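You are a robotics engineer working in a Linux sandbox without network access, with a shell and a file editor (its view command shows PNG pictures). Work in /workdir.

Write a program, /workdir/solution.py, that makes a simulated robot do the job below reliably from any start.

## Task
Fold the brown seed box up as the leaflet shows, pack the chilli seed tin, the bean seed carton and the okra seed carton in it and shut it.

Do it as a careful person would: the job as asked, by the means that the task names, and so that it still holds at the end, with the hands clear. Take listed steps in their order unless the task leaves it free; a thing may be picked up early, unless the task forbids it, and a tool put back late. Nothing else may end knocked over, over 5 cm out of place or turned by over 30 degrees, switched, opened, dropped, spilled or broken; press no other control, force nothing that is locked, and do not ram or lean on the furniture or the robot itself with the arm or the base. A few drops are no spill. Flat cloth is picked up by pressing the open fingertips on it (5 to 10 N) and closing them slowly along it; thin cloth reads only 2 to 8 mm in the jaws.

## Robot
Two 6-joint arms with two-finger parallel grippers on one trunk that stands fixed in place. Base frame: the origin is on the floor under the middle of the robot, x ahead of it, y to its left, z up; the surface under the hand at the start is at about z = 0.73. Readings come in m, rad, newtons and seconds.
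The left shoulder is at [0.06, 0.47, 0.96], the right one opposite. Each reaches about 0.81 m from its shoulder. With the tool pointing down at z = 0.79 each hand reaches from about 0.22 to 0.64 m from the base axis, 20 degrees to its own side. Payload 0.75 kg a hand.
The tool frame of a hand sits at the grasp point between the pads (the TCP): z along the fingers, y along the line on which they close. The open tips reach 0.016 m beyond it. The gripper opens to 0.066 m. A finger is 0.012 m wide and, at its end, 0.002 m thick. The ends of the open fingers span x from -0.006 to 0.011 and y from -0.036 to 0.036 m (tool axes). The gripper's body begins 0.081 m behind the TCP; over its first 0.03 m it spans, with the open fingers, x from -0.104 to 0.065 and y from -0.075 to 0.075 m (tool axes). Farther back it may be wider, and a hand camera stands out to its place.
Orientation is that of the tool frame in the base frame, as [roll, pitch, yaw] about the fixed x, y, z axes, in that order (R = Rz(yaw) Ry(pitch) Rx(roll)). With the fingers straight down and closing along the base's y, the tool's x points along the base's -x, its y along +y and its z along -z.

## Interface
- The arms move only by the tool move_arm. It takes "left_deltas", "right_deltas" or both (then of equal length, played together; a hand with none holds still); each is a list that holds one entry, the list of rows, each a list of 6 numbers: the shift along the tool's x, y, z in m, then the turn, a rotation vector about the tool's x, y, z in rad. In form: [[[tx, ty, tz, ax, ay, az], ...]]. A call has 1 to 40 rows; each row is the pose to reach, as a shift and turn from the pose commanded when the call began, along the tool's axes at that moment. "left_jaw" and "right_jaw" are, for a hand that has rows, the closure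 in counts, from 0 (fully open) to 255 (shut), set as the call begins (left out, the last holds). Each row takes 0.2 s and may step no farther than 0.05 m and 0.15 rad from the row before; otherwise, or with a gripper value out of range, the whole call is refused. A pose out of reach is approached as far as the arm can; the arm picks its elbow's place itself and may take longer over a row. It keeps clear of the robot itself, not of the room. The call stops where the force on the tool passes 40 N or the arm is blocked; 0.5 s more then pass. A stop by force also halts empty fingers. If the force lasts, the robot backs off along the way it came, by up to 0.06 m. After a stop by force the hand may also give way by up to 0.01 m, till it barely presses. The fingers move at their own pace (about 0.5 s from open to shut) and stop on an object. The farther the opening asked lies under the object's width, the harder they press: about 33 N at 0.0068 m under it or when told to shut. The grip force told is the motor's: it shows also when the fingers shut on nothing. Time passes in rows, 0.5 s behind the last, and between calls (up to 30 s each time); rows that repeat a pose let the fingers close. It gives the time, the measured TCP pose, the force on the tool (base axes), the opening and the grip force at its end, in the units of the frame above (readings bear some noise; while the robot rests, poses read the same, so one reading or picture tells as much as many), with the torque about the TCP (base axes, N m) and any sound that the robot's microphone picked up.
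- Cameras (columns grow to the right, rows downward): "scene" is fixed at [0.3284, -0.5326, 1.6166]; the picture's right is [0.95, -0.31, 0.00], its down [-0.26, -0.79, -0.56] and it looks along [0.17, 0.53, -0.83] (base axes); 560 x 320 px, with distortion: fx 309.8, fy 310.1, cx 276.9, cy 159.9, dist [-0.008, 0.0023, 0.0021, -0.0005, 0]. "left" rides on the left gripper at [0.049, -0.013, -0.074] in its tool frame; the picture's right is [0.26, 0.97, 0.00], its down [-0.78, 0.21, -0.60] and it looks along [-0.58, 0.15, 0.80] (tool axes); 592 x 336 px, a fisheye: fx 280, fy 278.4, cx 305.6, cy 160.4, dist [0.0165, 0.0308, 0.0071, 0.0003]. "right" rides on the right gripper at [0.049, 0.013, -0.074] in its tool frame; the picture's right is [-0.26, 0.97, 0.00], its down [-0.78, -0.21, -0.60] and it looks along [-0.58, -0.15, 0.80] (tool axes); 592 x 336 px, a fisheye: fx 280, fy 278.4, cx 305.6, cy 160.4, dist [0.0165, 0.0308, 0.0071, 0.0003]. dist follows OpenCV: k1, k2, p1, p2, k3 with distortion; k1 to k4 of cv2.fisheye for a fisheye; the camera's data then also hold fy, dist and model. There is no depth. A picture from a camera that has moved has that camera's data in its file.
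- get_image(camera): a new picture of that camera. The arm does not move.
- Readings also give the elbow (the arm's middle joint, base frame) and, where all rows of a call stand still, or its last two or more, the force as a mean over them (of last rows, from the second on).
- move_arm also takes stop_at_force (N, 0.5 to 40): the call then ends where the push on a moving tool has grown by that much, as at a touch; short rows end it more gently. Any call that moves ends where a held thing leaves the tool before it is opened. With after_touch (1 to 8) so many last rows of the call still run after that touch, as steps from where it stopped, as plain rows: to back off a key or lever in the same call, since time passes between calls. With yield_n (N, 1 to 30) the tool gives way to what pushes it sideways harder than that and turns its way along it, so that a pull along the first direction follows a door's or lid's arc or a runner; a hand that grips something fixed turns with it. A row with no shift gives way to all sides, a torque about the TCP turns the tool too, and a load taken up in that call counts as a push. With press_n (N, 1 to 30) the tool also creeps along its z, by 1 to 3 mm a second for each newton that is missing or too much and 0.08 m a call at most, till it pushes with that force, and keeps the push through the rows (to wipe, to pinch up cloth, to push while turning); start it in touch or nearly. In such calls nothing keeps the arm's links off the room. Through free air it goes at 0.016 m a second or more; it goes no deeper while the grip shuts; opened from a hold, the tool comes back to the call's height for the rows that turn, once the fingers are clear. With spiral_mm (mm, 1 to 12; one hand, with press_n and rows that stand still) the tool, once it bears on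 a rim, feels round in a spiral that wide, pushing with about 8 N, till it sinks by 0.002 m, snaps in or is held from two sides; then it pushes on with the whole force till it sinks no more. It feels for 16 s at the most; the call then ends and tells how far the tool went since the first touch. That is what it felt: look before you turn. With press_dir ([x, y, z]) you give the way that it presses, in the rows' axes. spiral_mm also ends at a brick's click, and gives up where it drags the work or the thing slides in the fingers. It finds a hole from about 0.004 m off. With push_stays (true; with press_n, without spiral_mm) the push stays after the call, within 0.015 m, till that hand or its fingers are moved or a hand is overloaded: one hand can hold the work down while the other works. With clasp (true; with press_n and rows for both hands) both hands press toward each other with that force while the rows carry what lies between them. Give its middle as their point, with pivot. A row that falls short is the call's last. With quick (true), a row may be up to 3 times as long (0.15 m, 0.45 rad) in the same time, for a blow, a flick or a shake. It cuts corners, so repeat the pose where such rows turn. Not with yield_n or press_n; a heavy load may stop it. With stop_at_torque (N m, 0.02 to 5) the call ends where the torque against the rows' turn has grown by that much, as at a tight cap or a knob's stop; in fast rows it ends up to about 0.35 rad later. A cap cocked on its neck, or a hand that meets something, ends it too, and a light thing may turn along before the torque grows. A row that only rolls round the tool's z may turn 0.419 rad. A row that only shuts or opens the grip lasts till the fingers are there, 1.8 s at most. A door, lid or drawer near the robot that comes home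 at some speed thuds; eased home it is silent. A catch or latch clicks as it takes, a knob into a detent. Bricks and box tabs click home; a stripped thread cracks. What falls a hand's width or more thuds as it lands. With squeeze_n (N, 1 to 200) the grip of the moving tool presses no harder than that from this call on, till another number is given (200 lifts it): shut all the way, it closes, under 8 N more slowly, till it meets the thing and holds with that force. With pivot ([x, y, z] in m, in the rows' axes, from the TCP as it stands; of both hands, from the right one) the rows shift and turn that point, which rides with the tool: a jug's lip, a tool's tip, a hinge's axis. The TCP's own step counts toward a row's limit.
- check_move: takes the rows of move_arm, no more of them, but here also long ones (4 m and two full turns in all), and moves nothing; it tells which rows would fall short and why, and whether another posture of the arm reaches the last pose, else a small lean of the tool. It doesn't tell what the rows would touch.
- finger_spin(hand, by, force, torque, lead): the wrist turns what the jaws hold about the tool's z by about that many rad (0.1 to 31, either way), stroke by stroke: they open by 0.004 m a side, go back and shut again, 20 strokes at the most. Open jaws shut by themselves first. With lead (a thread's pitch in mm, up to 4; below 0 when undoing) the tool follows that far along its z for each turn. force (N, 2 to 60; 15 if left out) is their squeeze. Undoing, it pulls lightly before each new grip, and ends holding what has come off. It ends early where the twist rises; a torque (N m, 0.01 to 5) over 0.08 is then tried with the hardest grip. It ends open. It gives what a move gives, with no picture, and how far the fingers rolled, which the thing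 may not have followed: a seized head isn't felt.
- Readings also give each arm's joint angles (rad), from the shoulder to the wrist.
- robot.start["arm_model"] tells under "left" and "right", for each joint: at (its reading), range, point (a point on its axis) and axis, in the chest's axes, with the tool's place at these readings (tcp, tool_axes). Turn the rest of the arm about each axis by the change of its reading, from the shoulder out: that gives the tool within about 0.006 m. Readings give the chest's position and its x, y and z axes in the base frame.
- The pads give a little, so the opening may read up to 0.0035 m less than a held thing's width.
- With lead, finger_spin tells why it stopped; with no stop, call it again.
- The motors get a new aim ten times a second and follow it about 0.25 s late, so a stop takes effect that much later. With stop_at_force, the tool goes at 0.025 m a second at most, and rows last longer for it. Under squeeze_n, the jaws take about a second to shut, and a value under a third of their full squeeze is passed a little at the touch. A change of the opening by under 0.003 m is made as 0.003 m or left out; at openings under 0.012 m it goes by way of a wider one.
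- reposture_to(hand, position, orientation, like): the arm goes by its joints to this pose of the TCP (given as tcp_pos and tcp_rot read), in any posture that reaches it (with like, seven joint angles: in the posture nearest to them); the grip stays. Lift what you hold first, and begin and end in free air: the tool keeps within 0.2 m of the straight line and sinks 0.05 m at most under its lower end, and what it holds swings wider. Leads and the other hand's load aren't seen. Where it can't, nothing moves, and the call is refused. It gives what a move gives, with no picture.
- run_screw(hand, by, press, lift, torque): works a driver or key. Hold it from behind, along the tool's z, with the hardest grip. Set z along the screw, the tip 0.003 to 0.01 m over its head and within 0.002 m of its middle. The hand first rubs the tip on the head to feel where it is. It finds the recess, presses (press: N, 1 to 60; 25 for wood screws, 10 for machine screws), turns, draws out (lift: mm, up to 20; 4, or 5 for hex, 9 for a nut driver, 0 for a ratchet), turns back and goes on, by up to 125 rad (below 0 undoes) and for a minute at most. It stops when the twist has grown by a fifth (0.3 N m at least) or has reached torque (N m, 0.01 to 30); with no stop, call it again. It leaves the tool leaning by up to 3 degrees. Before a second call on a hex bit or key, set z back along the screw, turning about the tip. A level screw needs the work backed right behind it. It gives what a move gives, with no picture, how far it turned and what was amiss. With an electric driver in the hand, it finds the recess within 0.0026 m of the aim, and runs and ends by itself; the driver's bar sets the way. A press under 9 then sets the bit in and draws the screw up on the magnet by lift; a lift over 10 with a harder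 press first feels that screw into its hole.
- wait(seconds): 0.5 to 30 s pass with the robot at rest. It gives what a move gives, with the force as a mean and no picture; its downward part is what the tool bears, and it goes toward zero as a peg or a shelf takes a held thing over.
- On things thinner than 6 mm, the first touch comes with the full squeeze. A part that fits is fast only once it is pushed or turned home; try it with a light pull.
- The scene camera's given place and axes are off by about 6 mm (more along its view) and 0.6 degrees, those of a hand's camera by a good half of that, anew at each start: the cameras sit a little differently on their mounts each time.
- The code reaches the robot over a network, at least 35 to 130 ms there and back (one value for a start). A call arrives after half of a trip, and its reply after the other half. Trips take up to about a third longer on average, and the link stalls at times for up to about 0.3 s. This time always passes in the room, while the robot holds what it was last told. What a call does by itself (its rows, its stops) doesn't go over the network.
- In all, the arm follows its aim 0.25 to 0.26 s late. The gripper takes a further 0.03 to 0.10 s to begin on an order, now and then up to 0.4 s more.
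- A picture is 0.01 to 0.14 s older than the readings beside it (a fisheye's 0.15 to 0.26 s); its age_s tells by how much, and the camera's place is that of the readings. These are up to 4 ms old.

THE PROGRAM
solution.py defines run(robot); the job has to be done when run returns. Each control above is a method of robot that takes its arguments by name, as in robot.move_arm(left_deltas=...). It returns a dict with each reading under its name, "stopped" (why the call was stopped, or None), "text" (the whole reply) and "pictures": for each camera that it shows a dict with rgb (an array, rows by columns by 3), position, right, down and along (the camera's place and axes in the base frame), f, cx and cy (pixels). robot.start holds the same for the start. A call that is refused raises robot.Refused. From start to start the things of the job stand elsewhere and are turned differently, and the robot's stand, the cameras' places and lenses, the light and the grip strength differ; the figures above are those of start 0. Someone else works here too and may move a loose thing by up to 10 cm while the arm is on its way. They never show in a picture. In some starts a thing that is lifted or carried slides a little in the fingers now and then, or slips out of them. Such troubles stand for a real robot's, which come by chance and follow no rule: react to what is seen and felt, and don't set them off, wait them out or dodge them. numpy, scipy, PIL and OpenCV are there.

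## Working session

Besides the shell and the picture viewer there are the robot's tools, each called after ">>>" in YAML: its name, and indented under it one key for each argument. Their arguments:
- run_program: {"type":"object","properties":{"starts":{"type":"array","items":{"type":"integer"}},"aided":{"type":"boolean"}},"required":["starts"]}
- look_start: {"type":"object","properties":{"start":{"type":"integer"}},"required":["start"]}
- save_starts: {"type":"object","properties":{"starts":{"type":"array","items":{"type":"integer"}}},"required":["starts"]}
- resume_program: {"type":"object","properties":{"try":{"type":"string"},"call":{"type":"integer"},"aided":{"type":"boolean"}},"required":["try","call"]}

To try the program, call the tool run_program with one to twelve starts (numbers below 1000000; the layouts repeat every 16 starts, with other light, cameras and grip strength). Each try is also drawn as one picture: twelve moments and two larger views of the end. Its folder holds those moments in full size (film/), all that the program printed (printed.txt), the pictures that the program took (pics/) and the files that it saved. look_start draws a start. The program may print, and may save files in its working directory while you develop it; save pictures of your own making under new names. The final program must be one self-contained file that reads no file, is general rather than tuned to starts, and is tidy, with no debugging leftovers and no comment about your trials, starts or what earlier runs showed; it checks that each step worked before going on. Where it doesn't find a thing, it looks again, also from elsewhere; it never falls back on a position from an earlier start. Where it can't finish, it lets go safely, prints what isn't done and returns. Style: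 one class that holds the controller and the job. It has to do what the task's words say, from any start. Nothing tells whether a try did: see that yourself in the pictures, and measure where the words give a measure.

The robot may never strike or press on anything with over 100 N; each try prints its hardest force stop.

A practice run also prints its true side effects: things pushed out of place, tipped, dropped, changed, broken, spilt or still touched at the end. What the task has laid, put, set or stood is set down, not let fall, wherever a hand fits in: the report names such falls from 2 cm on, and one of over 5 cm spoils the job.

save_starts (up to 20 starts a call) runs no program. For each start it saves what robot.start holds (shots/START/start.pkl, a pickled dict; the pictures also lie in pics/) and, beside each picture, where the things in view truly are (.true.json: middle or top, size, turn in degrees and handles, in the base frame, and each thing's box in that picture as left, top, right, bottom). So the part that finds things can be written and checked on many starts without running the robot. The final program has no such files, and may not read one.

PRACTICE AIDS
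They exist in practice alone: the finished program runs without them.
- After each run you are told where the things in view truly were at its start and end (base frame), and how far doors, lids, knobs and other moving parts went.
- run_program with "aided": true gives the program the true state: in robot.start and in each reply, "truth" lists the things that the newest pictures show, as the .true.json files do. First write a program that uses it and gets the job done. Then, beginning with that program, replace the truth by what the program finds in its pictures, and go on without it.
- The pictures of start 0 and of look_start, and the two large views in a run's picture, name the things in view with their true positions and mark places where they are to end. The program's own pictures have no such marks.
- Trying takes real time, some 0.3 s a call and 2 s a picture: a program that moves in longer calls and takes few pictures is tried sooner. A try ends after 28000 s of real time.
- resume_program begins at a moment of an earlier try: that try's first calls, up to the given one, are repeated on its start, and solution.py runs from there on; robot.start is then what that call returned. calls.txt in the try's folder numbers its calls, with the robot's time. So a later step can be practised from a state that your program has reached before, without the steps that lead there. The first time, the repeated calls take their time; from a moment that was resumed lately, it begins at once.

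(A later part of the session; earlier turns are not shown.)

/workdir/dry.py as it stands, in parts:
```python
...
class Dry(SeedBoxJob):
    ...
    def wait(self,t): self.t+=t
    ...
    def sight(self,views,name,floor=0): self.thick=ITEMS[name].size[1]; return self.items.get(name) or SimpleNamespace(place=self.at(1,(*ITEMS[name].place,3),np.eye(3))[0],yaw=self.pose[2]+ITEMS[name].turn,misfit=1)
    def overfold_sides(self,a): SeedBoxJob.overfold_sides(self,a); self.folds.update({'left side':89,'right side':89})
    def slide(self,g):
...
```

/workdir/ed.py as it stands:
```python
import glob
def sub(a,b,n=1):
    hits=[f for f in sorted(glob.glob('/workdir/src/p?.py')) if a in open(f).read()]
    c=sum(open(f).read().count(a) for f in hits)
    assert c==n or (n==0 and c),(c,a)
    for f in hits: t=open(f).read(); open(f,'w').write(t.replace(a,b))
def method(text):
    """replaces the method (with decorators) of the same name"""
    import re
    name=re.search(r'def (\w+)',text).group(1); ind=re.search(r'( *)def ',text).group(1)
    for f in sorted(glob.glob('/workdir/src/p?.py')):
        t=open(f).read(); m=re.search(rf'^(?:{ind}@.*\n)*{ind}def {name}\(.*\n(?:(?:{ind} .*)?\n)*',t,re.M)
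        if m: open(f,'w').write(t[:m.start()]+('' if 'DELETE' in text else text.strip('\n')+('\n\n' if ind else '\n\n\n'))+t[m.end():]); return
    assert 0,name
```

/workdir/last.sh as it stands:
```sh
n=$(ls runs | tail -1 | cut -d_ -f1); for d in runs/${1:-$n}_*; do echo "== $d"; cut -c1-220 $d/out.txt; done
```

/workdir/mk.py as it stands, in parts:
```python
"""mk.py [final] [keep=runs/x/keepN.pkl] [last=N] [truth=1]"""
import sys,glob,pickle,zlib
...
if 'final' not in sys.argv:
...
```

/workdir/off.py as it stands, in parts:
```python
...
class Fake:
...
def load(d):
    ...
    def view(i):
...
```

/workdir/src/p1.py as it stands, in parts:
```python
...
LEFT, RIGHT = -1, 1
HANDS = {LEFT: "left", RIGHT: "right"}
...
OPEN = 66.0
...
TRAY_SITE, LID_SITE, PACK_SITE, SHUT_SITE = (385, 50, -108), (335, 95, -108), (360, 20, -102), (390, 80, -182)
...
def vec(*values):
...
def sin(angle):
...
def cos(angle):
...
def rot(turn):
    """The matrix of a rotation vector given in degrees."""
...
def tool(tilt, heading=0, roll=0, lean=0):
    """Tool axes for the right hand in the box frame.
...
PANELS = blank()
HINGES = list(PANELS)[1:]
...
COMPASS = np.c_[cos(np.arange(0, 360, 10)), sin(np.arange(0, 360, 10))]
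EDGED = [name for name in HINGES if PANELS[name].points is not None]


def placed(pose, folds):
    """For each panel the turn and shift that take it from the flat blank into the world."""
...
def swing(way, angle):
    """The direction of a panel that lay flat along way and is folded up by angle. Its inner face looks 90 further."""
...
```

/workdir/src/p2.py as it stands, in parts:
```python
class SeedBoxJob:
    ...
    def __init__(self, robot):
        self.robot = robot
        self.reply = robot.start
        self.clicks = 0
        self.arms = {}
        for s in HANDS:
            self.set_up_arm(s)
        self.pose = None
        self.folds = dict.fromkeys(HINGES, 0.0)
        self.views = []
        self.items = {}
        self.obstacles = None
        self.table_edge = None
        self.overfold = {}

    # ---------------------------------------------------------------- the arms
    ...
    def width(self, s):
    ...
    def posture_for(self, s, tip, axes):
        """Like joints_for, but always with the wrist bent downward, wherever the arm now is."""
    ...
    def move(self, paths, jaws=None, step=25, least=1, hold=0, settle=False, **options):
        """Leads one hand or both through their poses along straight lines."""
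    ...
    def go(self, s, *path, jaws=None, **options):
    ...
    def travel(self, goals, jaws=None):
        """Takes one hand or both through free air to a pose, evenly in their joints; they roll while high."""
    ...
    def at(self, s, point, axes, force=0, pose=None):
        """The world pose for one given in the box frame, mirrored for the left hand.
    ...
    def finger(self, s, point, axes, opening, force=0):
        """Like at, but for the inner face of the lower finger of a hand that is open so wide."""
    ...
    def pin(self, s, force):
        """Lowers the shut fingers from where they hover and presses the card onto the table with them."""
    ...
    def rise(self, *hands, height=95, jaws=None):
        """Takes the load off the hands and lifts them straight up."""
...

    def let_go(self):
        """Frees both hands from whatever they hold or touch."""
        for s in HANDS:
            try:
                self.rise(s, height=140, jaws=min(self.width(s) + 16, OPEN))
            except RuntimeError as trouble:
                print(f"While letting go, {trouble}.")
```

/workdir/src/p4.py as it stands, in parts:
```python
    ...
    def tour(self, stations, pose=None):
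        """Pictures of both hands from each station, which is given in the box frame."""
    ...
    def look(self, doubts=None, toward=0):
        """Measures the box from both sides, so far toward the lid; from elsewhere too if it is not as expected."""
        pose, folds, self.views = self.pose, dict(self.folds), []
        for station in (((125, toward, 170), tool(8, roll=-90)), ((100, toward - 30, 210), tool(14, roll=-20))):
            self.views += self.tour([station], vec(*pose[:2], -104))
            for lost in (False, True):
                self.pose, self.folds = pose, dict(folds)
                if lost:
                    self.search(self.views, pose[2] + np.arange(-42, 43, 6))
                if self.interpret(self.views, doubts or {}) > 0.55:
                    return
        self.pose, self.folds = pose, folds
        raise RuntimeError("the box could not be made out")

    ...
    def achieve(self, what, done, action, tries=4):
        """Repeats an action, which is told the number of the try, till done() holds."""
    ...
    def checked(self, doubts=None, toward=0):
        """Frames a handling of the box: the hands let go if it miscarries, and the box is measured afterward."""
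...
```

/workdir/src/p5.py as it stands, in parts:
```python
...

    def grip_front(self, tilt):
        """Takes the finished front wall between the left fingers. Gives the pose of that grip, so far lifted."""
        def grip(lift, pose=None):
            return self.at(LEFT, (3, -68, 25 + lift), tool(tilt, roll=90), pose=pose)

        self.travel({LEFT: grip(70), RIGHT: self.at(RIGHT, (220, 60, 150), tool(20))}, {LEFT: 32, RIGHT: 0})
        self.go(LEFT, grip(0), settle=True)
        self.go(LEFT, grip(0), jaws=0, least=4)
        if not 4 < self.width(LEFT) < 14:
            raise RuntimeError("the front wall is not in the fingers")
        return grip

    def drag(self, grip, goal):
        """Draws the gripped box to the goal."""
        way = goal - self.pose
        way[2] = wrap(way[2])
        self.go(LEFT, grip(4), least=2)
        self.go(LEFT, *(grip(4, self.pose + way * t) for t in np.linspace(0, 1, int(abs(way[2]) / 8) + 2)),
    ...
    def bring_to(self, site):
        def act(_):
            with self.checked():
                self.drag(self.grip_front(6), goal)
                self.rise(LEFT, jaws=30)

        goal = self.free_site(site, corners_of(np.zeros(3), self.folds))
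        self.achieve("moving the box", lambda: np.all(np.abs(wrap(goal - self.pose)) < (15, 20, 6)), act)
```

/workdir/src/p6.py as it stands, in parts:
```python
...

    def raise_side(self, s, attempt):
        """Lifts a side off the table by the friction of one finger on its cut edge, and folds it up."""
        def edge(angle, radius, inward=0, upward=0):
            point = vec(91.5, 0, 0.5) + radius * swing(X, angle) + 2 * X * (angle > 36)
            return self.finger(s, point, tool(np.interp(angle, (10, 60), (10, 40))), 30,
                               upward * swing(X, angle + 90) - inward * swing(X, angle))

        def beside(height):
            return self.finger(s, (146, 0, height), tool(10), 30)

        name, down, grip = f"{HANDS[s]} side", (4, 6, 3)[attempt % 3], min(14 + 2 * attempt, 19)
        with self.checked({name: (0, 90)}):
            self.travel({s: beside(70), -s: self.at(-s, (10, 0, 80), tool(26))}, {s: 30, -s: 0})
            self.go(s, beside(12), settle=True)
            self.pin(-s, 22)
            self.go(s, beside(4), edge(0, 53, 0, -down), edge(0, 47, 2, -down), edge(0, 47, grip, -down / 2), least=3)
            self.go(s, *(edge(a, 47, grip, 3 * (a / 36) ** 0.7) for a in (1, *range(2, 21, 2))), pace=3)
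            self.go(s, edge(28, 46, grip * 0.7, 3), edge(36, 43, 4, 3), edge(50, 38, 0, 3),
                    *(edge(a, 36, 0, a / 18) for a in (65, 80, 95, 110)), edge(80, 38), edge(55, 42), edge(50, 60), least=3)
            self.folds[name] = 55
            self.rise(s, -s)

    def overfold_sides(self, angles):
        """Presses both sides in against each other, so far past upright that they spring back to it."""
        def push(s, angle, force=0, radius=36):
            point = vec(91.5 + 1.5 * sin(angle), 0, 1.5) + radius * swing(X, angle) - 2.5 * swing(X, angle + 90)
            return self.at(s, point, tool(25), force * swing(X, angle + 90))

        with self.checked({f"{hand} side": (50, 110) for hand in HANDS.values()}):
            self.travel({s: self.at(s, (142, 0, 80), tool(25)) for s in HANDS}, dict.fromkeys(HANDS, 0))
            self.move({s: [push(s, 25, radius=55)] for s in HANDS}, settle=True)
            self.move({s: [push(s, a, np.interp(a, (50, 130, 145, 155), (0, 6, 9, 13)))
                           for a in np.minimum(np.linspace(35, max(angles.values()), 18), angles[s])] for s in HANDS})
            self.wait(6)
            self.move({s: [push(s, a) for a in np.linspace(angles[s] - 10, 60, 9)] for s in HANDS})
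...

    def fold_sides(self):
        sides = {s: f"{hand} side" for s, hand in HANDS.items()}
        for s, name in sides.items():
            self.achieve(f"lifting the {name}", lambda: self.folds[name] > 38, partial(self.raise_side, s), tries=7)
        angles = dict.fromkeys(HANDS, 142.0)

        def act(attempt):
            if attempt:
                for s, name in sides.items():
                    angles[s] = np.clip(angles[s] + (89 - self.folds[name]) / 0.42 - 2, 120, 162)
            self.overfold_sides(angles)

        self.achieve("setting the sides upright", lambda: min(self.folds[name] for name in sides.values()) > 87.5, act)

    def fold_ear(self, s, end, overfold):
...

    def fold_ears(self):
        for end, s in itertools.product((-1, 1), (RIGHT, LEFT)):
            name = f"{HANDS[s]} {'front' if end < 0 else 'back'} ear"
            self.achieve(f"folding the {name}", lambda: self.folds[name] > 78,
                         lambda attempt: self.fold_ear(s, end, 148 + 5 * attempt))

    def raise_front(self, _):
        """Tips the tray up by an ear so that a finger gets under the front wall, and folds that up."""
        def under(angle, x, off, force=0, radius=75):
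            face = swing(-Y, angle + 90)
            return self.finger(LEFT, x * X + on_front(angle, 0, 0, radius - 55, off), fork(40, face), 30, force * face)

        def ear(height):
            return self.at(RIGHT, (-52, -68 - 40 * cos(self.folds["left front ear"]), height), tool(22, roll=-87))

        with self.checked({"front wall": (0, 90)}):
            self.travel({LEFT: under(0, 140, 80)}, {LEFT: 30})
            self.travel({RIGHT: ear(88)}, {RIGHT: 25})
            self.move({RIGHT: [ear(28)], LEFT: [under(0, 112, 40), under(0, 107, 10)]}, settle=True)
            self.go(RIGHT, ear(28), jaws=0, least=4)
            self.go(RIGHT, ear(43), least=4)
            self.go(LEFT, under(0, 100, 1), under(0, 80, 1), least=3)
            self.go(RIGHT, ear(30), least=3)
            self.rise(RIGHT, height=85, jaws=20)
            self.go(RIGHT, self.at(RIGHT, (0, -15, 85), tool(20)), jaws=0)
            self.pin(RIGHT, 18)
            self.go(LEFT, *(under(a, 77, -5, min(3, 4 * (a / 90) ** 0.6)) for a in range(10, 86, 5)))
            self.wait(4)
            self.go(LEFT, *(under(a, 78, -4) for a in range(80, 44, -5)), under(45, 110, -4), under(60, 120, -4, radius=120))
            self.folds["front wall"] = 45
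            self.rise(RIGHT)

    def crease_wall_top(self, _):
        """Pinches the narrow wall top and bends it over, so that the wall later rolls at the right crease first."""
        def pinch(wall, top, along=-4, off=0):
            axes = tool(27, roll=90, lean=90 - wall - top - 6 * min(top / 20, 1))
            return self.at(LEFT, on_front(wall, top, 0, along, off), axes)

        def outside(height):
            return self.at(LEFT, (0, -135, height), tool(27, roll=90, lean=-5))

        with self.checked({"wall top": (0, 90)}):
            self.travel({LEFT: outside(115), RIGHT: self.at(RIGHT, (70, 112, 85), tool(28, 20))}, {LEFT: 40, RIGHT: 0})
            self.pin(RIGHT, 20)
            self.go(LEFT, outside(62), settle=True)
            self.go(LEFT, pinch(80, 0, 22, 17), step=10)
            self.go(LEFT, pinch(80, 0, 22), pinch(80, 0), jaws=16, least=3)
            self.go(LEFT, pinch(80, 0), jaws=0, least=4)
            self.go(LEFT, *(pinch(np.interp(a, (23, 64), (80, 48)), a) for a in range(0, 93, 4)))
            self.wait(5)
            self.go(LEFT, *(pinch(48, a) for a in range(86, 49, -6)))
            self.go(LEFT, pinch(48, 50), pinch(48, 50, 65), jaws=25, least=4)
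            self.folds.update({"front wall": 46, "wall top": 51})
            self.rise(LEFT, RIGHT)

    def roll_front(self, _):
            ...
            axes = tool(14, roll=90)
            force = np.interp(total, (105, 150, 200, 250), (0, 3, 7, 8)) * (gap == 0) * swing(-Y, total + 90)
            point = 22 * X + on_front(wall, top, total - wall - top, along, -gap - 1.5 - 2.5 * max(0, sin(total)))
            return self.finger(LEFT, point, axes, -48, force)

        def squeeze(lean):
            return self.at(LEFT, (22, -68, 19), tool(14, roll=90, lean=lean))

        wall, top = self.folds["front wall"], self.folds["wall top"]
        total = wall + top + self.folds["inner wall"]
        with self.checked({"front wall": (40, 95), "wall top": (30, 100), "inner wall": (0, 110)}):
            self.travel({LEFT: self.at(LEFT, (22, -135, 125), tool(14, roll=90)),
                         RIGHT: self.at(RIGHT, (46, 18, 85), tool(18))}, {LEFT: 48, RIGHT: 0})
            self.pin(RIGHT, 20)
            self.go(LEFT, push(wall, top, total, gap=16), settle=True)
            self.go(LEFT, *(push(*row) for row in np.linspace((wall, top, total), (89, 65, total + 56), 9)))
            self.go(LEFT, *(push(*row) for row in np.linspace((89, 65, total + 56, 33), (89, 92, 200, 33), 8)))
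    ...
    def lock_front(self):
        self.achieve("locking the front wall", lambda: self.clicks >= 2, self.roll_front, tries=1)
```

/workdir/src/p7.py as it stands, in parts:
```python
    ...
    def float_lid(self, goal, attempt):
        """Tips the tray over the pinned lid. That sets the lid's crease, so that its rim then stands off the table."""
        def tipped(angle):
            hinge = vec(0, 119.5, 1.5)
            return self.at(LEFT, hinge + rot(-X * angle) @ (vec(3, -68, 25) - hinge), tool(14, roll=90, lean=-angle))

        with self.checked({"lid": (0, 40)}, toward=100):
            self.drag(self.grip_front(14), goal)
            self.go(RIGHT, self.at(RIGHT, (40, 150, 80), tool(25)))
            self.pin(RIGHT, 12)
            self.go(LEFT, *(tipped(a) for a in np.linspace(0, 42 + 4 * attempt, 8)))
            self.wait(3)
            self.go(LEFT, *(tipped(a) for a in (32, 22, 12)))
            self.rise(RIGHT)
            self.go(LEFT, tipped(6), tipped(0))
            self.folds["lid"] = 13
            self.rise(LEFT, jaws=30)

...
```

```bash
cd /workdir; cat > t6.py <<'E'
from dry import *
j=Dry(Fake(pickle.load(open('shots/0/start.pkl','rb'))))
for pose in [(385,50,-108),(385,50,-96),(385,50,-120),(350,50,-108),(385,100,-108),(385,0,-108)]:
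    j.pose=vec(*pose); o=[]
    for s in (1,-1):
      for end in (-1,1):
        r=[]
        for angle in (0,60,148):
            point = vec(91.5, 68 * end, 1.5) + rot(3 * Y) @ (-40 * sin(angle), 40 * end * cos(angle), 28)
            p=j.at(s, point, tool(3, roll=180 + angle if end < 0 else -angle)); q=j.posture_for(s,*p[:2])
            r.append(('%.2f'%q[5] if q is not None else 'none')+'/%d'%np.linalg.norm(p[0]-200*p[1][:,2]-j.arms[s].points[1]))
        o.append(f'{s},{end}: '+' '.join(r))
    print(pose,' | '.join(o))
E
python3 t6.py; python3 dry.py 0 | tail -60
```

```text
(385, 50, -108) 1,-1: -1.65/493 -0.64/529 0.78/525 | 1,1: 1.07/554 0.09/576 -1.36/544 | -1,-1: -2.66/384 -1.55/419 -0.11/459 | -1,1: 0.33/580 -0.65/574 -2.18/520
(385, 50, -96) 1,-1: -1.93/475 -0.89/515 0.53/524 | 1,1: 0.86/585 none/599 -1.59/558 | -1,-1: -2.36/381 -1.28/420 0.14/449 | -1,1: 0.51/551 -0.46/553 -1.96/501
(385, 50, -120) 1,-1: -1.39/516 -0.40/548 1.03/530 | 1,1: 1.31/525 0.32/554 -1.12/533 | -1,-1: -2.95/395 -1.82/424 -0.34/472 | -1,1: none/607 -0.83/594 -2.38/538
(350, 50, -108) 1,-1: -1.58/480 -0.58/516 0.84/508 | 1,1: 1.12/529 0.14/553 -1.31/523 | -1,-1: -2.59/362 -1.49/398 -0.05/435 | -1,1: 0.36/553 -0.61/549 -2.13/495
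(385, 100, -108) 1,-1: -1.61/539 -0.60/575 0.83/568 | 1,1: 1.14/590 none/614 -1.30/584 | -1,-1: -2.77/348 -1.65/381 -0.20/424 | -1,1: 0.25/551 -0.73/542 -2.26/487
(385, 0, -108) 1,-1: -1.70/447 -0.68/484 0.72/482 | 1,1: 1.00/520 0.03/540 -1.42/505 | -1,-1: -2.57/423 -1.48/459 -0.03/496 | -1,1: none/612 none/609 -2.10/555
LAYOUT 0
    [479.22  34.35 167.83] 0
find the things t=0 n=0 pics=0 [479.22  34.35 167.83]
   slid [389.22  44.35 227.24] goal [ 385.   50. -108.] clear [14. 25.] 14.0
   slid [385.  50. 252.] goal [ 385.   50. -108.] clear [25. 25.] 25.0
lay the blank out t=44 n=16 pics=4 [385.  50. 252.]
measure the arms t=64 n=22 pics=16 [385.  50. 252.]
fold the sides t=153 n=46 pics=22 [385.  50. 252.]
    look:751 GAP21
    fold_ear:978 l:far582
    fold_ear:979 l:far581
    fold_ear:981 l:far581
    fold_ear:982 l:far583
fold the ears t=290 n=90 pics=30 [385.  50. 252.]
    raise_front:1006 r:far579
    raise_front:1012 r:far579
fold the front wall t=334 n=105 pics=32 [385.  50. 252.]
crease t=378 n=117 pics=34 [385.  50. 252.]
lock t=416 n=132 pics=36 [385.  50. 252.]
lift lid t=458 n=146 pics=38 [ 335.   95. -108.]
    fold_flap:1115 r:far578
fold the wings and the flap t=556 n=171 pics=44 [ 335.   95. -108.]
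fold the back wall t=622 n=189 pics=48 [ 360.   20. -102.]
pack the okra seed carton t=655 n=201 pics=51 [ 360.   20. -102.]
pack the bean seed carton t=687 n=213 pics=54 [ 360.   20. -102.]
pack the chilli seed tin t=715 n=225 pics=57 [ 360.   20. -102.]
turn t=740 n=232 pics=59 [ 390.   80. -182.]
    close_lid:1263 r:mount:f r:rail:f
    close_lid:1264 l:dummy:z
    close_lid:1265 l:dummy:z
    close_lid:1268 r:cam:f r:dummy:f r:mount:f r:mount:l r:rail:f
    close_lid:1272 r:mount:l
shut the lid t=796 n=247 pics=61 [ 390.   80. -182.]
```

```bash
cd /workdir; cat > e1.py <<'E'
from ed import *
method('''
    def raise_side(self, s, attempt):
        """Folds a side up with one finger. A flat side is first prised off the table by friction on its cut edge."""
        def edge(angle, radius=47, inward=0, upward=0, tilt=10):
            return self.finger(s, vec(91.5, 0, 0.5) + radius * swing(X, angle), tool(tilt), 30,
                               upward * swing(X, angle + 90) - inward * swing(X, angle))

        def beside(height):
            return self.finger(s, (148, 0, height), tool(10 if flat else 40), 30)

        def brace(force):
            return self.at(-s, (10, 0, 3), tool(26), vec(-force, 0, -20))

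        name, down, grip = f"{HANDS[s]} side", (4, 6, 3)[attempt % 3], min(15 + attempt, 18)
        flat = self.folds[name] < 4.5
        with self.checked({name: (0, 90)}):
            self.travel({s: beside(70), -s: self.at(-s, (10, 0, 80), tool(26))}, {s: 30, -s: 0})
            self.go(s, beside(12), settle=True)
            self.pin(-s, 20)
            self.go(s, beside(4), edge(0, 54, 0, -down, 10 if flat else 40), least=3)
            if flat:
                self.move({s: [edge(0, 47, 2, -down), edge(0, 47, grip, -down / 2)],
                           -s: [brace(0), brace(grip * 0.7)]}, least=3)
                self.go(s, *(edge(a, 47, grip, 3 * (a / 36) ** 0.7) for a in (1, *range(2, 33, 2))), pace=3)
                self.wait(1.5)
                self.move({s: [edge(28, 47), edge(20, 62)], -s: [brace(0)]}, least=3)
                self.folds[name] = 12
            else:
                self.go(s, edge(0, 36, 0, -down / 2, 40), *(edge(a, 34, 0, 3, 40) for a in (15, 30, 45)), least=4)
                self.go(s, *(edge(a, 37, 0, a / 18, 40) for a in (65, 80, 95, 110)),
                        *(edge(a, radius, tilt=40) for a, radius in ((80, 39), (55, 43), (50, 61))), least=3)
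                self.folds[name] = 50
            self.rise(s, -s)
''')
method('''
    def overfold_sides(self, angles, seconds):
        """Presses both sides in against each other, so far past upright that they spring back to it."""
        def push(s, angle, force=0, radius=36):
            point = vec(91.5 + 1.5 * sin(angle), 0, 1.5) + radius * swing(X, angle) - 2.5 * swing(X, angle + 90)
            return self.at(s, point, tool(25), force * swing(X, angle + 90))

        with self.checked({**dict.fromkeys(SIDES.values(), (50, 110)), **dict.fromkeys(EARS.values(), (-36, 10))}):
            self.travel({s: self.at(s, (142, 0, 80), tool(25)) for s in HANDS}, dict.fromkeys(HANDS, 0))
            self.move({s: [push(s, 25, radius=55)] for s in HANDS}, settle=True)
            self.move({s: [push(s, min(a, angles[s]), np.interp(min(a, angles[s]), (50, 130, 150), (0, 6, 10)))
                           for a in np.linspace(35, max(angles.values()), 18)] for s in HANDS})
            self.wait(seconds)
            self.move({s: [push(s, a) for a in np.linspace(angles[s] - 10, 60, 9)] for s in HANDS})
            self.folds.update(dict.fromkeys(SIDES.values(), 87))
            self.rise(*HANDS)
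''')
method('''
    def fold_sides(self):
        for s, name in SIDES.items():
            self.achieve(f"lifting the {name}", lambda: self.folds[name] > 38, partial(self.raise_side, s), tries=8)
        angles = dict.fromkeys(HANDS, 146.0)

        def act(attempt):
            if attempt:
                for s, name in SIDES.items():
                    angles[s] = np.clip(angles[s] + (89 - self.folds[name]) / 0.5 - 4, 120, 156)
            self.overfold_sides(angles, 20)

        self.achieve("setting the sides upright", lambda: min(self.folds[name] for name in SIDES.values()) > 87.5, act)
''')
sub('''EDGED = [name for name in HINGES if PANELS[name].points is not None]
''','''EDGED = [name for name in HINGES if PANELS[name].points is not None]
SIDES = {s: f"{hand} side" for s, hand in HANDS.items()}
EARS = {(s, end): f"{HANDS[s]} {'front' if end < 0 else 'back'} ear" for end in (-1, 1) for s in (RIGHT, LEFT)}
''')
sub('''name, down, grip = f"{HANDS[s]} side",''','''name, down, grip = SIDES[s],''')
method('''
    def fold_ear(self, s, end, attempt):
        """Pinches an ear at the front (end -1) or the back (end 1) and swings it in, past square."""
        def pinch(angle, height=28):
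            turn = rot(3 * Y) @ rot(Z * angle * end)
            axes = tool(0, roll=180 + max(8 - angle, 0)) if end < 0 else tool(0, lean=13)
            return self.at(s, vec(91.5, 68 * end, 1.5) + turn @ (0, 40 * end, height), turn @ axes)

        self.bring_to(TRAY_SITE)
        name, overfold = EARS[s, end], 148 + 5 * attempt
        start = self.folds[name]
        if s == LEFT:
            hover = self.at(RIGHT, (70, 175, 85), tool(30))
        else:
            hover = self.at(LEFT, (52, 108, 85), tool(24, 10)) if end < 0 else self.at(LEFT, (45, -105, 85), tool(24))
        with self.checked({name: (-30, 120)}):
            self.travel({s: self.at(s, (170, 60 * end, 130), tool(12, roll=-90 + 60 * end)), -s: hover}, {s: 30, -s: 0})
            self.travel({s: pinch(start, 80)})
            self.go(s, pinch(start), settle=True)
            self.pin(-s, 14)
            self.go(s, pinch(max(start, 8)), jaws=0, least=4)
            self.go(s, *(pinch(a) for a in np.linspace(max(start, 8), overfold, 15)))
            self.wait(4)
            self.go(s, *(pinch(a) for a in np.linspace(overfold, 92, 6)))
            self.folds[name] = 86
            self.rise(s, jaws=20)
            self.rise(-s)
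''')
method('''
    def fold_ears(self):
        for (s, end), name in EARS.items():
            self.achieve(f"folding the {name}", lambda: self.folds[name] > 78, partial(self.fold_ear, s, end))
''')
method('''
    def let_go(self):
        """Frees the hands from whatever they hold or touch: both at once, else one by one."""
        for hands in ((LEFT, RIGHT), (LEFT,), (RIGHT,)):
            try:
                self.rise(*hands, height=140, jaws=min(max(map(self.width, hands)) + 12, OPEN))
                if len(hands) == 2:
                    return
            except RuntimeError as trouble:
                print(f"While letting go, {trouble}.")
''')
method('''
    def grip_front(self, tilt):
        """Takes the front wall, or a side till that is made, in the left fingers. Gives that grip, so far lifted."""
        def grip(lift, pose=None):
            return self.at(LEFT, point + lift * Z, axes, pose=pose)

        if self.locked:
            point, axes, least = vec(3, -68, 25), tool(tilt, roll=90), 4
        else:
            point, axes, least = vec(91.5, 0, 1.5) + 27 * swing(X, self.folds[SIDES[LEFT]]), tool(2), -1
        self.travel({LEFT: grip(70), RIGHT: self.at(RIGHT, (220, 60, 150), tool(20))}, {LEFT: 32, RIGHT: 0})
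        self.go(LEFT, grip(0), settle=True)
        self.go(LEFT, grip(0), jaws=0, least=4)
        if not least < self.width(LEFT) < 14:
            raise RuntimeError("the wall is not in the fingers")
        return grip
''')
sub('grip_front','grip_wall',0)
sub("        self.overfold = {}\n","        self.locked = False\n")
sub("< (15, 20, 6)), act)","< (14, 25, 6)), act)")
sub('''            self.views += self.tour([station], vec(*pose[:2], -104))''','''            self.views += self.tour([station], vec(min(pose[0], 450 - toward), np.clip(pose[1], -40, 100), -104))''')
sub('''self.roll_front, tries=1)
''','''self.roll_front, tries=1)
        self.locked = True
''')
sub('''        with self.checked({"front wall": (0, 90)}):''','''        self.bring_to(TRAY_SITE)
        with self.checked({"front wall": (0, 90)}):''')
sub('''        with self.checked({"wall top": (0, 90)}):''','''        self.bring_to(TRAY_SITE)
        with self.checked({"wall top": (0, 90)}):''')
sub('''        wall, top = self.folds["front wall"], self.folds["wall top"]''','''        self.bring_to(TRAY_SITE)
        wall, top = self.folds["front wall"], self.folds["wall top"]''')
E
python3 e1.py; sed -i 's/def overfold_sides(self,a): SeedBoxJob.overfold_sides(self,a)/def overfold_sides(self,*a): SeedBoxJob.overfold_sides(self,*a)/' dry.py; python3 dry.py 0 last=7; python3 mk.py last=7
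```

```text
LAYOUT 0
    [479.22  34.35 167.83] 0
   slid [389.22  44.35 227.24] goal [ 385.   50. -108.] clear [14. 25.] 14.0
   slid [385.  50. 252.] goal [ 385.   50. -108.] clear [25. 25.] 25.0
    raise_front:1025 r:far579
    raise_front:1031 r:far579
```

>>> run_program:
  starts: [208,231,243]
  aided: true

```text
start 208: the program ran to its end; ended at 315 s after 156 calls; force stops 6, the hardest at 40 N; side effects: none; picture: runs/064_start208/film.png
truly, at the start (base frame, m): brown seed box middle [0.479, 0.034, 0.731], turned 168.0 degrees; chilli seed tin middle [0.459, 0.316, 0.74], turned -100.0 degrees; brown seed box inside top [0.479, 0.033, 0.733], turned 168.0 degrees; bean seed carton middle [0.403, -0.334, 0.74], turned -70.0 degrees; okra seed carton middle [0.498, -0.309, 0.74], turned -76.0 degrees; brown seed box right front ear middle [0.387, 0.154, 0.731], turned to -0.0 degrees (shut 90.0, open 0.0); brown seed box right side middle [0.366, 0.059, 0.731], turned to 0.0 degrees (shut 90.0, open 0.0); brown seed box wall top middle [0.505, 0.155, 0.731], turned to -0.0 degrees (shut 90.0, open 0.0); brown seed box front wall middle [0.499, 0.128, 0.731], turned to -0.0 degrees (shut 90.0, open 0.0); brown seed box inner wall middle [0.511, 0.181, 0.731], turned to 0.0 degrees (shut 90.0, open 0.0); brown seed box right lid wing middle [0.337, -0.128, 0.731], turned to 0.0 degrees (shut 90.0, open 0.0); brown seed box lid middle [0.44, -0.148, 0.731], turned to -0.0 degrees (shut 90.0, open 0.0); brown seed box lid flap middle [0.422, -0.232, 0.731], turned to -0.0 degrees (shut 90.0, open 0.0); brown seed box back wall middle [0.459, -0.059, 0.731], turned to -0.0 degrees (shut 90.0, open 0.0); brown seed box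 right back ear middle [0.346, -0.034, 0.731], turned to 0.0 degrees (shut 90.0, open 0.0); brown seed box left lid wing middle [0.542, -0.173, 0.731], turned to 0.0 degrees (shut 90.0, open 0.0)
truly, at the end (base frame, m): brown seed box middle [0.465, 0.177, 0.732], turned -109.0 degrees; chilli seed tin middle [0.46, 0.319, 0.74], turned -101.0 degrees; brown seed box inside top [0.467, 0.176, 0.733], turned -109.0 degrees; bean seed carton middle [0.403, -0.334, 0.74], turned -70.0 degrees; okra seed carton middle [0.498, -0.309, 0.74], turned -76.0 degrees; brown seed box left side middle [0.5, 0.277, 0.751], turned to 52.8 degrees (shut 90.0, open 0.0); brown seed box left back ear middle [0.59, 0.245, 0.751], turned to 0.0 degrees (shut 90.0, open 0.0); brown seed box left front ear middle [0.409, 0.309, 0.751], turned to 0.0 degrees (shut 90.0, open 0.0); brown seed box right side middle [0.427, 0.068, 0.732], turned to 1.1 degrees (shut 90.0, open 0.0); brown seed box back wall middle [0.555, 0.145, 0.732], turned to -0.0 degrees (shut 90.0, open 0.0); brown seed box front wall middle [0.375, 0.209, 0.732], turned to 0.1 degrees (shut 90.0, open 0.0); brown seed box right back ear middle [0.516, 0.036, 0.732], turned to 0.1 degrees (shut 90.0, open 0.0); brown seed box wall top middle [0.349, 0.218, 0.732], turned to -0.0 degrees (shut 90.0, open 0.0); brown seed box right front ear middle [0.335, 0.101, 0.732], turned to 0.1 degrees (shut 90.0, open 0.0); brown seed box inner wall middle [0.324, 0.227, 0.732], turned to -0.0 degrees (shut 90.0, open 0.0); brown seed box lid middle [0.641, 0.115, 0.732], turned to 0.0 degrees (shut 90.0, open 0.0)
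truly, parts that move: brown seed box right front ear turns from 90 (shut) to 0 (open) degrees: -0 at the start, -0 to 0.1 on the way, 0.1 at the end; brown seed box right side turns from 90 (shut) to 0 (open) degrees: 0 at the start, 0 to 1.6 on the way, 1.1 at the end; brown seed box wall top turns from 90 (shut) to 0 (open) degrees: -0 at the start, -0 to -0 on the way, -0 at the end; brown seed box front wall turns from 90 (shut) to 0 (open) degrees: -0 at the start, -0 to 0.2 on the way, 0.1 at the end; brown seed box inner wall turns from 90 (shut) to 0 (open) degrees: 0 at the start, 0 to 0 on the way, -0 at the end; brown seed box right lid wing turns from 90 (shut) to 0 (open) degrees: 0 at the start, 0 to 0.1 on the way, 0.1 at the end; brown seed box lid turns from 90 (shut) to 0 (open) degrees: -0 at the start, -0 to -0 on the way, 0 at the end; brown seed box lid flap turns from 90 (shut) to 0 (open) degrees: -0 at the start, -0 to 0.1 on the way, 0.1 at the end

start 231: the program ran to its end; ended at 542 s after 218 calls; force stops 1, the hardest at 40 N; side effects: none; picture: runs/064_start231/film.png
truly, at the start (base frame, m): brown seed box middle [0.357, 0.065, 0.731], turned -161.0 degrees; chilli seed tin middle [0.34, 0.349, 0.74], turned -95.0 degrees; brown seed box inside top [0.357, 0.064, 0.733], turned -161.0 degrees; bean seed carton middle [0.326, -0.299, 0.74], turned -108.0 degrees; okra seed carton middle [0.411, -0.292, 0.74], turned -90.0 degrees; brown seed box front wall middle [0.325, 0.156, 0.731], turned to -0.0 degrees (shut 90.0, open 0.0); brown seed box wall top middle [0.316, 0.182, 0.731], turned to -0.0 degrees (shut 90.0, open 0.0); brown seed box inner wall middle [0.308, 0.207, 0.731], turned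 to 0.0 degrees (shut 90.0, open 0.0); brown seed box right front ear middle [0.216, 0.12, 0.731], turned to -0.0 degrees (shut 90.0, open 0.0); brown seed box left front ear middle [0.434, 0.195, 0.731], turned to -0.0 degrees (shut 90.0, open 0.0); brown seed box right side middle [0.247, 0.027, 0.731], turned to 0.0 degrees (shut 90.0, open 0.0); brown seed box left side middle [0.466, 0.103, 0.731], turned to 0.0 degrees (shut 90.0, open 0.0); brown seed box back wall middle [0.388, -0.025, 0.731], turned to -0.0 degrees (shut 90.0, open 0.0); brown seed box right lid wing middle [0.319, -0.148, 0.731], turned to 0.0 degrees (shut 90.0, open 0.0); brown seed box right back ear middle [0.279, -0.062, 0.731], turned to 0.0 degrees (shut 90.0, open 0.0); brown seed box left back ear middle [0.497, 0.013, 0.731], turned to 0.0 degrees (shut 90.0, open 0.0)
truly, at the end (base frame, m): brown seed box middle [0.397, 0.071, 0.732], turned -109.0 degrees; chilli seed tin middle [0.34, 0.349, 0.74], turned -95.0 degrees; brown seed box inside top [0.398, 0.07, 0.733], turned -109.0 degrees; bean seed carton middle [0.326, -0.299, 0.74], turned -108.0 degrees; okra seed carton middle [0.411, -0.292, 0.74], turned -90.0 degrees; brown seed box right side middle [0.366, -0.017, 0.756], turned to 87.1 degrees (shut 90.0, open 0.0); brown seed box left side middle [0.427, 0.159, 0.756], turned to 86.9 degrees (shut 90.0, open 0.0); brown seed box right back ear middle [0.442, -0.014, 0.757], turned to 84.6 degrees (shut 90.0, open 0.0); brown seed box left front ear middle [0.351, 0.154, 0.757], turned to 85.7 degrees (shut 90.0, open 0.0); brown seed box right front ear middle [0.309, 0.034, 0.757], turned to 85.6 degrees (shut 90.0, open 0.0); brown seed box left back ear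 middle [0.485, 0.11, 0.757], turned to 85.3 degrees (shut 90.0, open 0.0); brown seed box front wall middle [0.306, 0.102, 0.732], turned to 0.3 degrees (shut 90.0, open 0.0); brown seed box back wall middle [0.487, 0.04, 0.732], turned to -0.1 degrees (shut 90.0, open 0.0); brown seed box wall top middle [0.28, 0.111, 0.732], turned to 0.4 degrees (shut 90.0, open 0.0); brown seed box right lid wing middle [0.541, -0.09, 0.732], turned to 0.6 degrees (shut 90.0, open 0.0); brown seed box inner wall middle [0.255, 0.12, 0.732], turned to -0.0 degrees (shut 90.0, open 0.0)
truly, parts that move: brown seed box front wall turns from 90 (shut) to 0 (open) degrees: -0 at the start, -0.1 to 0.5 on the way, 0.3 at the end; brown seed box wall top turns from 90 (shut) to 0 (open) degrees: -0 at the start, -0 to 0.4 on the way, 0.4 at the end; brown seed box inner wall turns from 90 (shut) to 0 (open) degrees: 0 at the start, 0 to 0 on the way, -0 at the end; brown seed box right front ear turns from 90 (shut) to 0 (open) degrees: -0 at the start, -29.1 to 148 on the way, 85.6 at the end; brown seed box left front ear turns from 90 (shut) to 0 (open) degrees: -0 at the start, -28.9 to 148.1 on the way, 85.7 at the end; brown seed box right side turns from 90 (shut) to 0 (open) degrees: 0 at the start, 0 to 148.6 on the way, 87.1 at the end; brown seed box left side turns from 90 (shut) to 0 (open) degrees: 0 at the start, 0 to 148.5 on the way, 86.9 at the end; brown seed box back wall turns from 90 (shut) to 0 (open) degrees: -0 at the start, -1.8 to 0.6 on the way, -0.1 at the end

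start 243: the program ran to its end; ended at 342 s after 167 calls; force stops 6, the hardest at 41 N; side effects: none; picture: runs/064_start243/film.png
truly, at the start (base frame, m): brown seed box middle [0.348, 0.059, 0.731], turned -46.0 degrees; chilli seed tin middle [0.335, 0.298, 0.74], turned -112.0 degrees; brown seed box inside top [0.349, 0.06, 0.733], turned -46.0 degrees; bean seed carton middle [0.29, -0.266, 0.74], turned -103.0 degrees; okra seed carton middle [0.384, -0.312, 0.74], turned -104.0 degrees; brown seed box back wall middle [0.416, 0.126, 0.731], turned to -0.0 degrees (shut 90.0, open 0.0); brown seed box lid middle [0.481, 0.189, 0.731], turned to -0.0 degrees (shut 90.0, open 0.0); brown seed box left back ear middle [0.336, 0.208, 0.731], turned to 0.0 degrees (shut 90.0, open 0.0); brown seed box right back ear middle [0.496, 0.042, 0.731], turned to 0.0 degrees (shut 90.0, open 0.0); brown seed box left side middle [0.267, 0.142, 0.731], turned to 0.0 degrees (shut 90.0, open 0.0); brown seed box left lid wing middle [0.41, 0.266, 0.731], turned to 0.0 degrees (shut 90.0, open 0.0); brown seed box right side middle [0.428, -0.024, 0.731], turned to 0.0 degrees (shut 90.0, open 0.0); brown seed box right lid wing middle [0.557, 0.115, 0.731], turned to 0.0 degrees (shut 90.0, open 0.0); brown seed box front wall middle [0.279, -0.008, 0.731], turned to -0.0 degrees (shut 90.0, open 0.0); brown seed box lid flap middle [0.543, 0.249, 0.731], turned to -0.0 degrees (shut 90.0, open 0.0); brown seed box right front ear middle [0.358, -0.092, 0.731], turned to -0.0 degrees (shut 90.0, open 0.0)
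truly, at the end (base frame, m): brown seed box middle [0.455, 0.175, 0.732], turned -106.0 degrees; chilli seed tin middle [0.334, 0.325, 0.74], turned -109.0 degrees; brown seed box inside top [0.457, 0.174, 0.733], turned -106.0 degrees; bean seed carton middle [0.29, -0.266, 0.74], turned -103.0 degrees; okra seed carton middle [0.384, -0.312, 0.74], turned -104.0 degrees; brown seed box left side middle [0.485, 0.277, 0.75], turned to 51.2 degrees (shut 90.0, open 0.0); brown seed box left back ear middle [0.576, 0.251, 0.75], turned to 0.0 degrees (shut 90.0, open 0.0); brown seed box left front ear middle [0.391, 0.304, 0.751], turned to 1.1 degrees (shut 90.0, open 0.0); brown seed box back wall middle [0.547, 0.148, 0.732], turned to 0.0 degrees (shut 90.0, open 0.0); brown seed box right side middle [0.423, 0.064, 0.732], turned to 0.6 degrees (shut 90.0, open 0.0); brown seed box front wall middle [0.363, 0.201, 0.732], turned to 0.1 degrees (shut 90.0, open 0.0); brown seed box right back ear middle [0.514, 0.038, 0.732], turned to 0.1 degrees (shut 90.0, open 0.0); brown seed box wall top middle [0.337, 0.209, 0.732], turned to -0.0 degrees (shut 90.0, open 0.0); brown seed box right front ear middle [0.329, 0.091, 0.732], turned to 0.0 degrees (shut 90.0, open 0.0); brown seed box inner wall middle [0.311, 0.217, 0.732], turned to -0.0 degrees (shut 90.0, open 0.0); brown seed box lid middle [0.634, 0.123, 0.732], turned to 0.0 degrees (shut 90.0, open 0.0)
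truly, parts that move: brown seed box back wall turns from 90 (shut) to 0 (open) degrees: -0 at the start, -0 to -0 on the way, 0 at the end; brown seed box lid turns from 90 (shut) to 0 (open) degrees: -0 at the start, -0 to -0 on the way, 0 at the end; brown seed box left back ear turns from 90 (shut) to 0 (open) degrees: 0 at the start, 0 to 0 on the way, 0 at the end; brown seed box right back ear turns from 90 (shut) to 0 (open) degrees: 0 at the start, 0 to 0.1 on the way, 0.1 at the end; brown seed box left side turns from 90 (shut) to 0 (open) degrees: 0 at the start, -0.1 to 52.4 on the way, 51.2 at the end; brown seed box left lid wing turns from 90 (shut) to 0 (open) degrees: 0 at the start, 0 to 0 on the way, 0 at the end; brown seed box right side turns from 90 (shut) to 0 (open) degrees: 0 at the start, 0 to 1.8 on the way, 0.6 at the end; brown seed box right lid wing turns from 90 (shut) to 0 (open) degrees: 0 at the start, 0 to 0 on the way, 0 at the end
```

```bash
cd /workdir; sh last.sh | cut -c1-170
```

```text
== runs/064_start208
STEP 0 find the things #0 t=0
  -> 0.9732065687121867 #18 [476.1  35.8 167.9] err [-2.9  1.8 -0.1]
STEP 1 lay the blank out #18 t=17
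  look0 q0.99 #28 [404.9  61.9 219.3] err [-4.1  1.9  0.3]
  look1 q1.00 #38 [384.6  57.  250.7] err [-2.4  1.  -0.3] fw=2(0) rfe=2(0)
STEP 2 measure the arms #38 t=68
  -> 0.9267734553775744 #56 [382.6  58.  250.7] err [-4.4  2.  -0.3]
STEP 3 fold the sides #56 t=90
  look2 q0.97 #69 [382.2  56.5 250.4] err [-4.8  2.5  0.4] ls=10(10) lbe=-2(0) rbe=-2(0)
  look3 q0.97 #80 [382.8  56.6 250.4] err [-4.2  2.6  0.4] wt=2(0) iw=2(-0) ls=53(54) lbe=1(0) rfe=3(0)
  NOTE #86 ['stopped in row 6 (right hand): the force on the tool passed its limit at 40 N (the readings are from after the stop); the commanded pose is now the measured 
Letting go, as a move was cut short: stopped in row 6 (right hand): the force on the tool passed its limit at 40 N (the readings are from after the stop); the commanded p
  look4 q1.00 #90 [393.   75.5 250.5] err [-5.   2.5  0.5] rfe=3(0)
  NOTE #96 ['stopped in row 6 (right hand): the force on the tool passed its limit at 40 N (the readings are from after the stop); the commanded pose is now the measured 
Letting go, as a move was cut short: stopped in row 6 (right hand): the force on the tool passed its limit at 40 N (the readings are from after the stop); the commanded p
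  look5 q0.98 #100 [403.5  90.7 250.8] err [-4.5  1.7 -0.2] f=2 rfe=3(0)
  NOTE #106 ['stopped in row 6 (right hand): the force on the tool passed its limit at 40 N (the readings are from after the stop); the commanded pose is now the measured
Letting go, as a move was cut short: stopped in row 6 (right hand): the force on the tool passed its limit at 40 N (the readings are from after the stop); the commanded p
  look6 q1.00 #110 [412.7 102.1 250.6] err [-4.3  1.1  0.6] iw=3(-0) l=-2 rfe=3(0)
  NOTE #116 ['stopped in row 6 (right hand): the force on the tool passed its limit at 40 N (the readings are from after the stop); the commanded pose is now the measured
Letting go, as a move was cut short: stopped in row 6 (right hand): the force on the tool passed its limit at 40 N (the readings are from after the stop); the commanded p
  look7 q0.99 #120 [425.4 120.3 250.5] err [-4.6  1.3  0.5] wt=3(0) iw=4(-0) lfe=-2(0)
  NOTE #127 ['stopped in row 4 (right hand): the force on the tool passed its limit at 40 N (the readings are from after the stop); the commanded pose is now the measured
Letting go, as a move was cut short: stopped in row 4 (right hand): the force on the tool passed its limit at 40 N (the readings are from after the stop); the commanded p
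  look8 q0.97 #131 [438.3 142.9 251.2] err [-3.7  1.9  0.2] fw=-0(0) iw=3(-0) rfe=3(0)
  NOTE #137 ['stopped in row 6 (right hand): the force on the tool passed its limit at 40 N (the readings are from after the stop); the commanded pose is now the measured
Letting go, as a move was cut short: stopped in row 6 (right hand): the force on the tool passed its limit at 40 N (the readings are from after the stop); the commanded p
  look9 q0.97 #141 [455.1 166.4 251.5] err [-3.9  1.4  0.5] iw=3(-0) rfe=4(0) rw=-2(0)
Letting go, as the right hand cannot reach [416.  49.   3.].
  look10 q0.99 #150 [460.5 178.5 250.7] err [-4.5  1.5 -0.3] f=-0 lbe=-1(0) rfe=4(0)
Letting go, as the right hand cannot reach [416.  53.  15.].
While letting go, the right hand cannot reach [416.  53. 120.].
While letting go, the right hand cannot reach [416.  53. 120.].
  look11 q0.99 #155 [460.6 178.3 250.7] err [-4.4  1.3 -0.3] rfe=3(0)
Gave up, as lifting the right side did not work. Not done: fold the sides, fold the ears, fold the front wall, crease, lock.
END 156 315.4 ls=53 rs=1
== runs/064_start231
STEP 0 find the things #0 t=0
  -> 0.8679245283018868 #18 [352.2  66.4 199.2] err [-4.8  1.4  0.2]
STEP 1 lay the blank out #18 t=17
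  look0 q0.97 #28 [379.1  64.5 241.3] err [-2.9  1.5  0.3] lbe=-2(0) rfe=2(0)
  look1 q0.98 #38 [385.4  52.1 250.7] err [-2.6  2.1 -0.3] rs=-2(-0) rfe=3(0)
STEP 2 measure the arms #38 t=62
  -> 0.9450800915331807 #56 [386.3  52.3 250.7] err [-1.7  2.3 -0.3] rfe=3(0)
STEP 3 fold the sides #56 t=85
  look2 q0.97 #69 [385.2  50.5 250.6] err [-1.8  2.5 -0.4] wt=2(0) iw=2(-0) ls=9(11) lfe=-2(0) rbe=-2(0)
  look3 q0.87 #80 [384.3  49.8 250.7] err [-1.7  2.8 -0.3] ls=52(53) lbe=1(0)
  NOTE #86 ['stopped in row 6 (right hand): the force on the tool passed its limit at 40 N (the readings are from after the stop); the commanded pose is now the measured 
Letting go, as a move was cut short: stopped in row 6 (right hand): the force on the tool passed its limit at 40 N (the readings are from after the stop); the commanded p
  look4 q0.94 #90 [389.7  61.9 250.4] err [-2.3  1.9  0.4] iw=4(-0) lw=-2
  look5 q0.96 #103 [394.9  72.7 251.6] err [-1.1  1.7 -0.4] iw=3(-0) rs=7(8)
  look6 q0.90 #114 [394.   73.2 251.5] err [-2.   2.2 -0.5] iw=4(-0) rs=51(53) rfe=1(0)
  look7 q0.84 #123 [393.9  72.9 251.5] err [-2.1  2.9  0.5] fw=-2(0) wt=3(0) iw=4(-0) ls=87(88) lfe=-11(-10) lbe=-10(-11) rs=85(85) rfe=-1(-0)
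  look8 q0.82 #132 [394.9  74.1 251. ] err [-2.1  3.1  0. ] iw=4(-0) lfe=-14(-13) lbe=-13(-14) rfe=-9(-8) rbe=-8(-9)
  look9 q0.84 #141 [395.5  74.1 250.8] err [-1.5  2.1 -0.2] wt=3(0) iw=4(-0) l=-2 rs=88(89) rfe=-15(-13) rbe=-13(-14)
STEP 4 fold the ears #141 t=347
  look10 q0.84 #155 [393.9  72.1 250.8] err [-2.1  3.1 -0.2] wt=4(0) iw=5(-0) ls=84(84) rs=87(87) rfe=92(86)!
  look11 q0.84 #169 [393.7  73.8 250.5] err [-1.3  2.8  0.5] fw=-3(0) wt=5(0) iw=6(-0)! ls=86(87) lfe=86(86) rfe=91(86)!
  look12 q0.84 #183 [395.6  73.2 251.1] err [-1.4  2.2  0.1] fw=-4(-0) wt=5(0) iw=6(-0)! rfe=90(86) rbe=85(85)
  look13 q0.82 #197 [395.6  73.4 251. ] err [-1.4  2.4 -0. ] fw=-4(0) wt=6(0)! iw=7(-0)! lbe=87(85) rfe=89(86)
STEP 5 fold the front wall #197 t=495
Letting go, as the right hand cannot reach [346. 145.  88.].
  look14 q0.81 #202 [395.6  73.3 250.9] err [-1.4  2.3 -0.1] fw=-3(0) wt=5(0) iw=7(-0)! lfe=88(86) rfe=87(86)
Letting go, as the right hand cannot reach [347. 145.  88.].
  look15 q0.82 #207 [395.4  73.4 250.8] err [-1.6  2.4 -0.2] fw=-3(0) wt=5(0) iw=7(-0)!
Letting go, as the right hand cannot reach [347. 145.  88.].
  look16 q0.83 #212 [395.2  73.4 250.8] err [-1.8  2.4 -0.2] fw=-3(0) wt=4(0) iw=7(-0)!
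Letting go, as the right hand cannot reach [346. 145.  88.].
  look17 q0.83 #217 [395.8  73.3 250.9] err [-1.2  2.3 -0.1] wt=4(0) iw=7(-0)!
Gave up, as raising the front wall did not work. Not done: fold the front wall, crease, lock.
END 218 542.5 ls=87 lfe=86 lbe=85 rs=87 rfe=86 rbe=85
== runs/064_start243
STEP 0 find the things #0 t=0
  -> 0.9967637540453075 #18 [342.6  55.6 313.7] err [-5.4 -3.4 -0.3]
STEP 1 lay the blank out #18 t=18
  look0 q0.99 #28 [372.6  42.6 261.4] err [-4.4 -2.4 -0.6]
  look1 q0.98 #38 [385.8  49.1 252.7] err [-3.2 -2.9 -0.3] lfe=2(0) rfe=2(0) rbe=-2(-0)
STEP 2 measure the arms #38 t=65
  -> 0.918552036199095 #56 [384.2  51.8 253. ] err [-4.8 -0.2 -0. ]
STEP 3 fold the sides #56 t=87
  look2 q0.97 #69 [384.5  51.8 252.8] err [-5.5  0.8 -0.2] iw=2(-0) ls=6(7) rfe=3(0)
  look3 q0.97 #80 [385.1  50.7 252.8] err [-4.9 -0.3 -0.2] wt=2(-0) ls=52(52) lw=-2 rfe=4(0)
  NOTE #86 ['stopped in row 6 (right hand): the force on the tool passed its limit at 40 N (the readings are from after the stop); the commanded pose is now the measured 
Letting go, as a move was cut short: stopped in row 6 (right hand): the force on the tool passed its limit at 40 N (the readings are from after the stop); the commanded p
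  look4 q0.97 #90 [393.3  63.3 252.1] err [-4.7  0.3  0.1] rfe=5(0)!
  NOTE #96 ['stopped in row 6 (right hand): the force on the tool passed its limit at 41 N (the readings are from after the stop); the commanded pose is now the measured 
Letting go, as a move was cut short: stopped in row 6 (right hand): the force on the tool passed its limit at 41 N (the readings are from after the stop); the commanded p
  look5 q0.99 #100 [400.6  76.5 251.7] err [-4.4  0.5 -0.3] f=3 rfe=5(0)!
  NOTE #106 ['stopped in row 6 (right hand): the force on the tool passed its limit at 40 N (the readings are from after the stop); the commanded pose is now the measured
Letting go, as a move was cut short: stopped in row 6 (right hand): the force on the tool passed its limit at 40 N (the readings are from after the stop); the commanded p
  look6 q0.99 #110 [408.   90.1 251.6] err [-5.   0.1 -0.4] rfe=6(0)!
  NOTE #116 ['stopped in row 6 (right hand): the force on the tool passed its limit at 40 N (the readings are from after the stop); the commanded pose is now the measured
Letting go, as a move was cut short: stopped in row 6 (right hand): the force on the tool passed its limit at 40 N (the readings are from after the stop); the commanded p
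  look7 q0.98 #120 [415.4 104.3 251.8] err [-4.6 -0.7 -0.2] rfe=6(0)!
  look8 q0.99 #133 [425.5 122.7 252.3] err [-4.5 -1.3  0.3] ls=50(52) rfe=7(0)!
  look9 q0.99 #146 [430.3 137.7 253.5] err [-4.7 -1.3  0.5] rfe=6(0)!
  NOTE #152 ['stopped in row 6 (right hand): the force on the tool passed its limit at 40 N (the readings are from after the stop); the commanded pose is now the measured
Letting go, as a move was cut short: stopped in row 6 (right hand): the force on the tool passed its limit at 40 N (the readings are from after the stop); the commanded p
  look10 q1.00 #156 [440.8 158.3 253.8] err [-5.2 -0.7 -0.2] f=1 lw=-0(0) rfe=6(0)!
  NOTE #162 ['stopped in row 6 (right hand): the force on the tool passed its limit at 40 N (the readings are from after the stop); the commanded pose is now the measured
Letting go, as a move was cut short: stopped in row 6 (right hand): the force on the tool passed its limit at 40 N (the readings are from after the stop); the commanded p
  look11 q1.00 #166 [449.9 174.2 254. ] err [-5.1 -0.8  0. ] rfe=6(0)!
Gave up, as lifting the right side did not work. Not done: fold the sides, fold the ears, fold the front wall, crease, lock.
END 167 341.8 ls=51 lfe=1
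```

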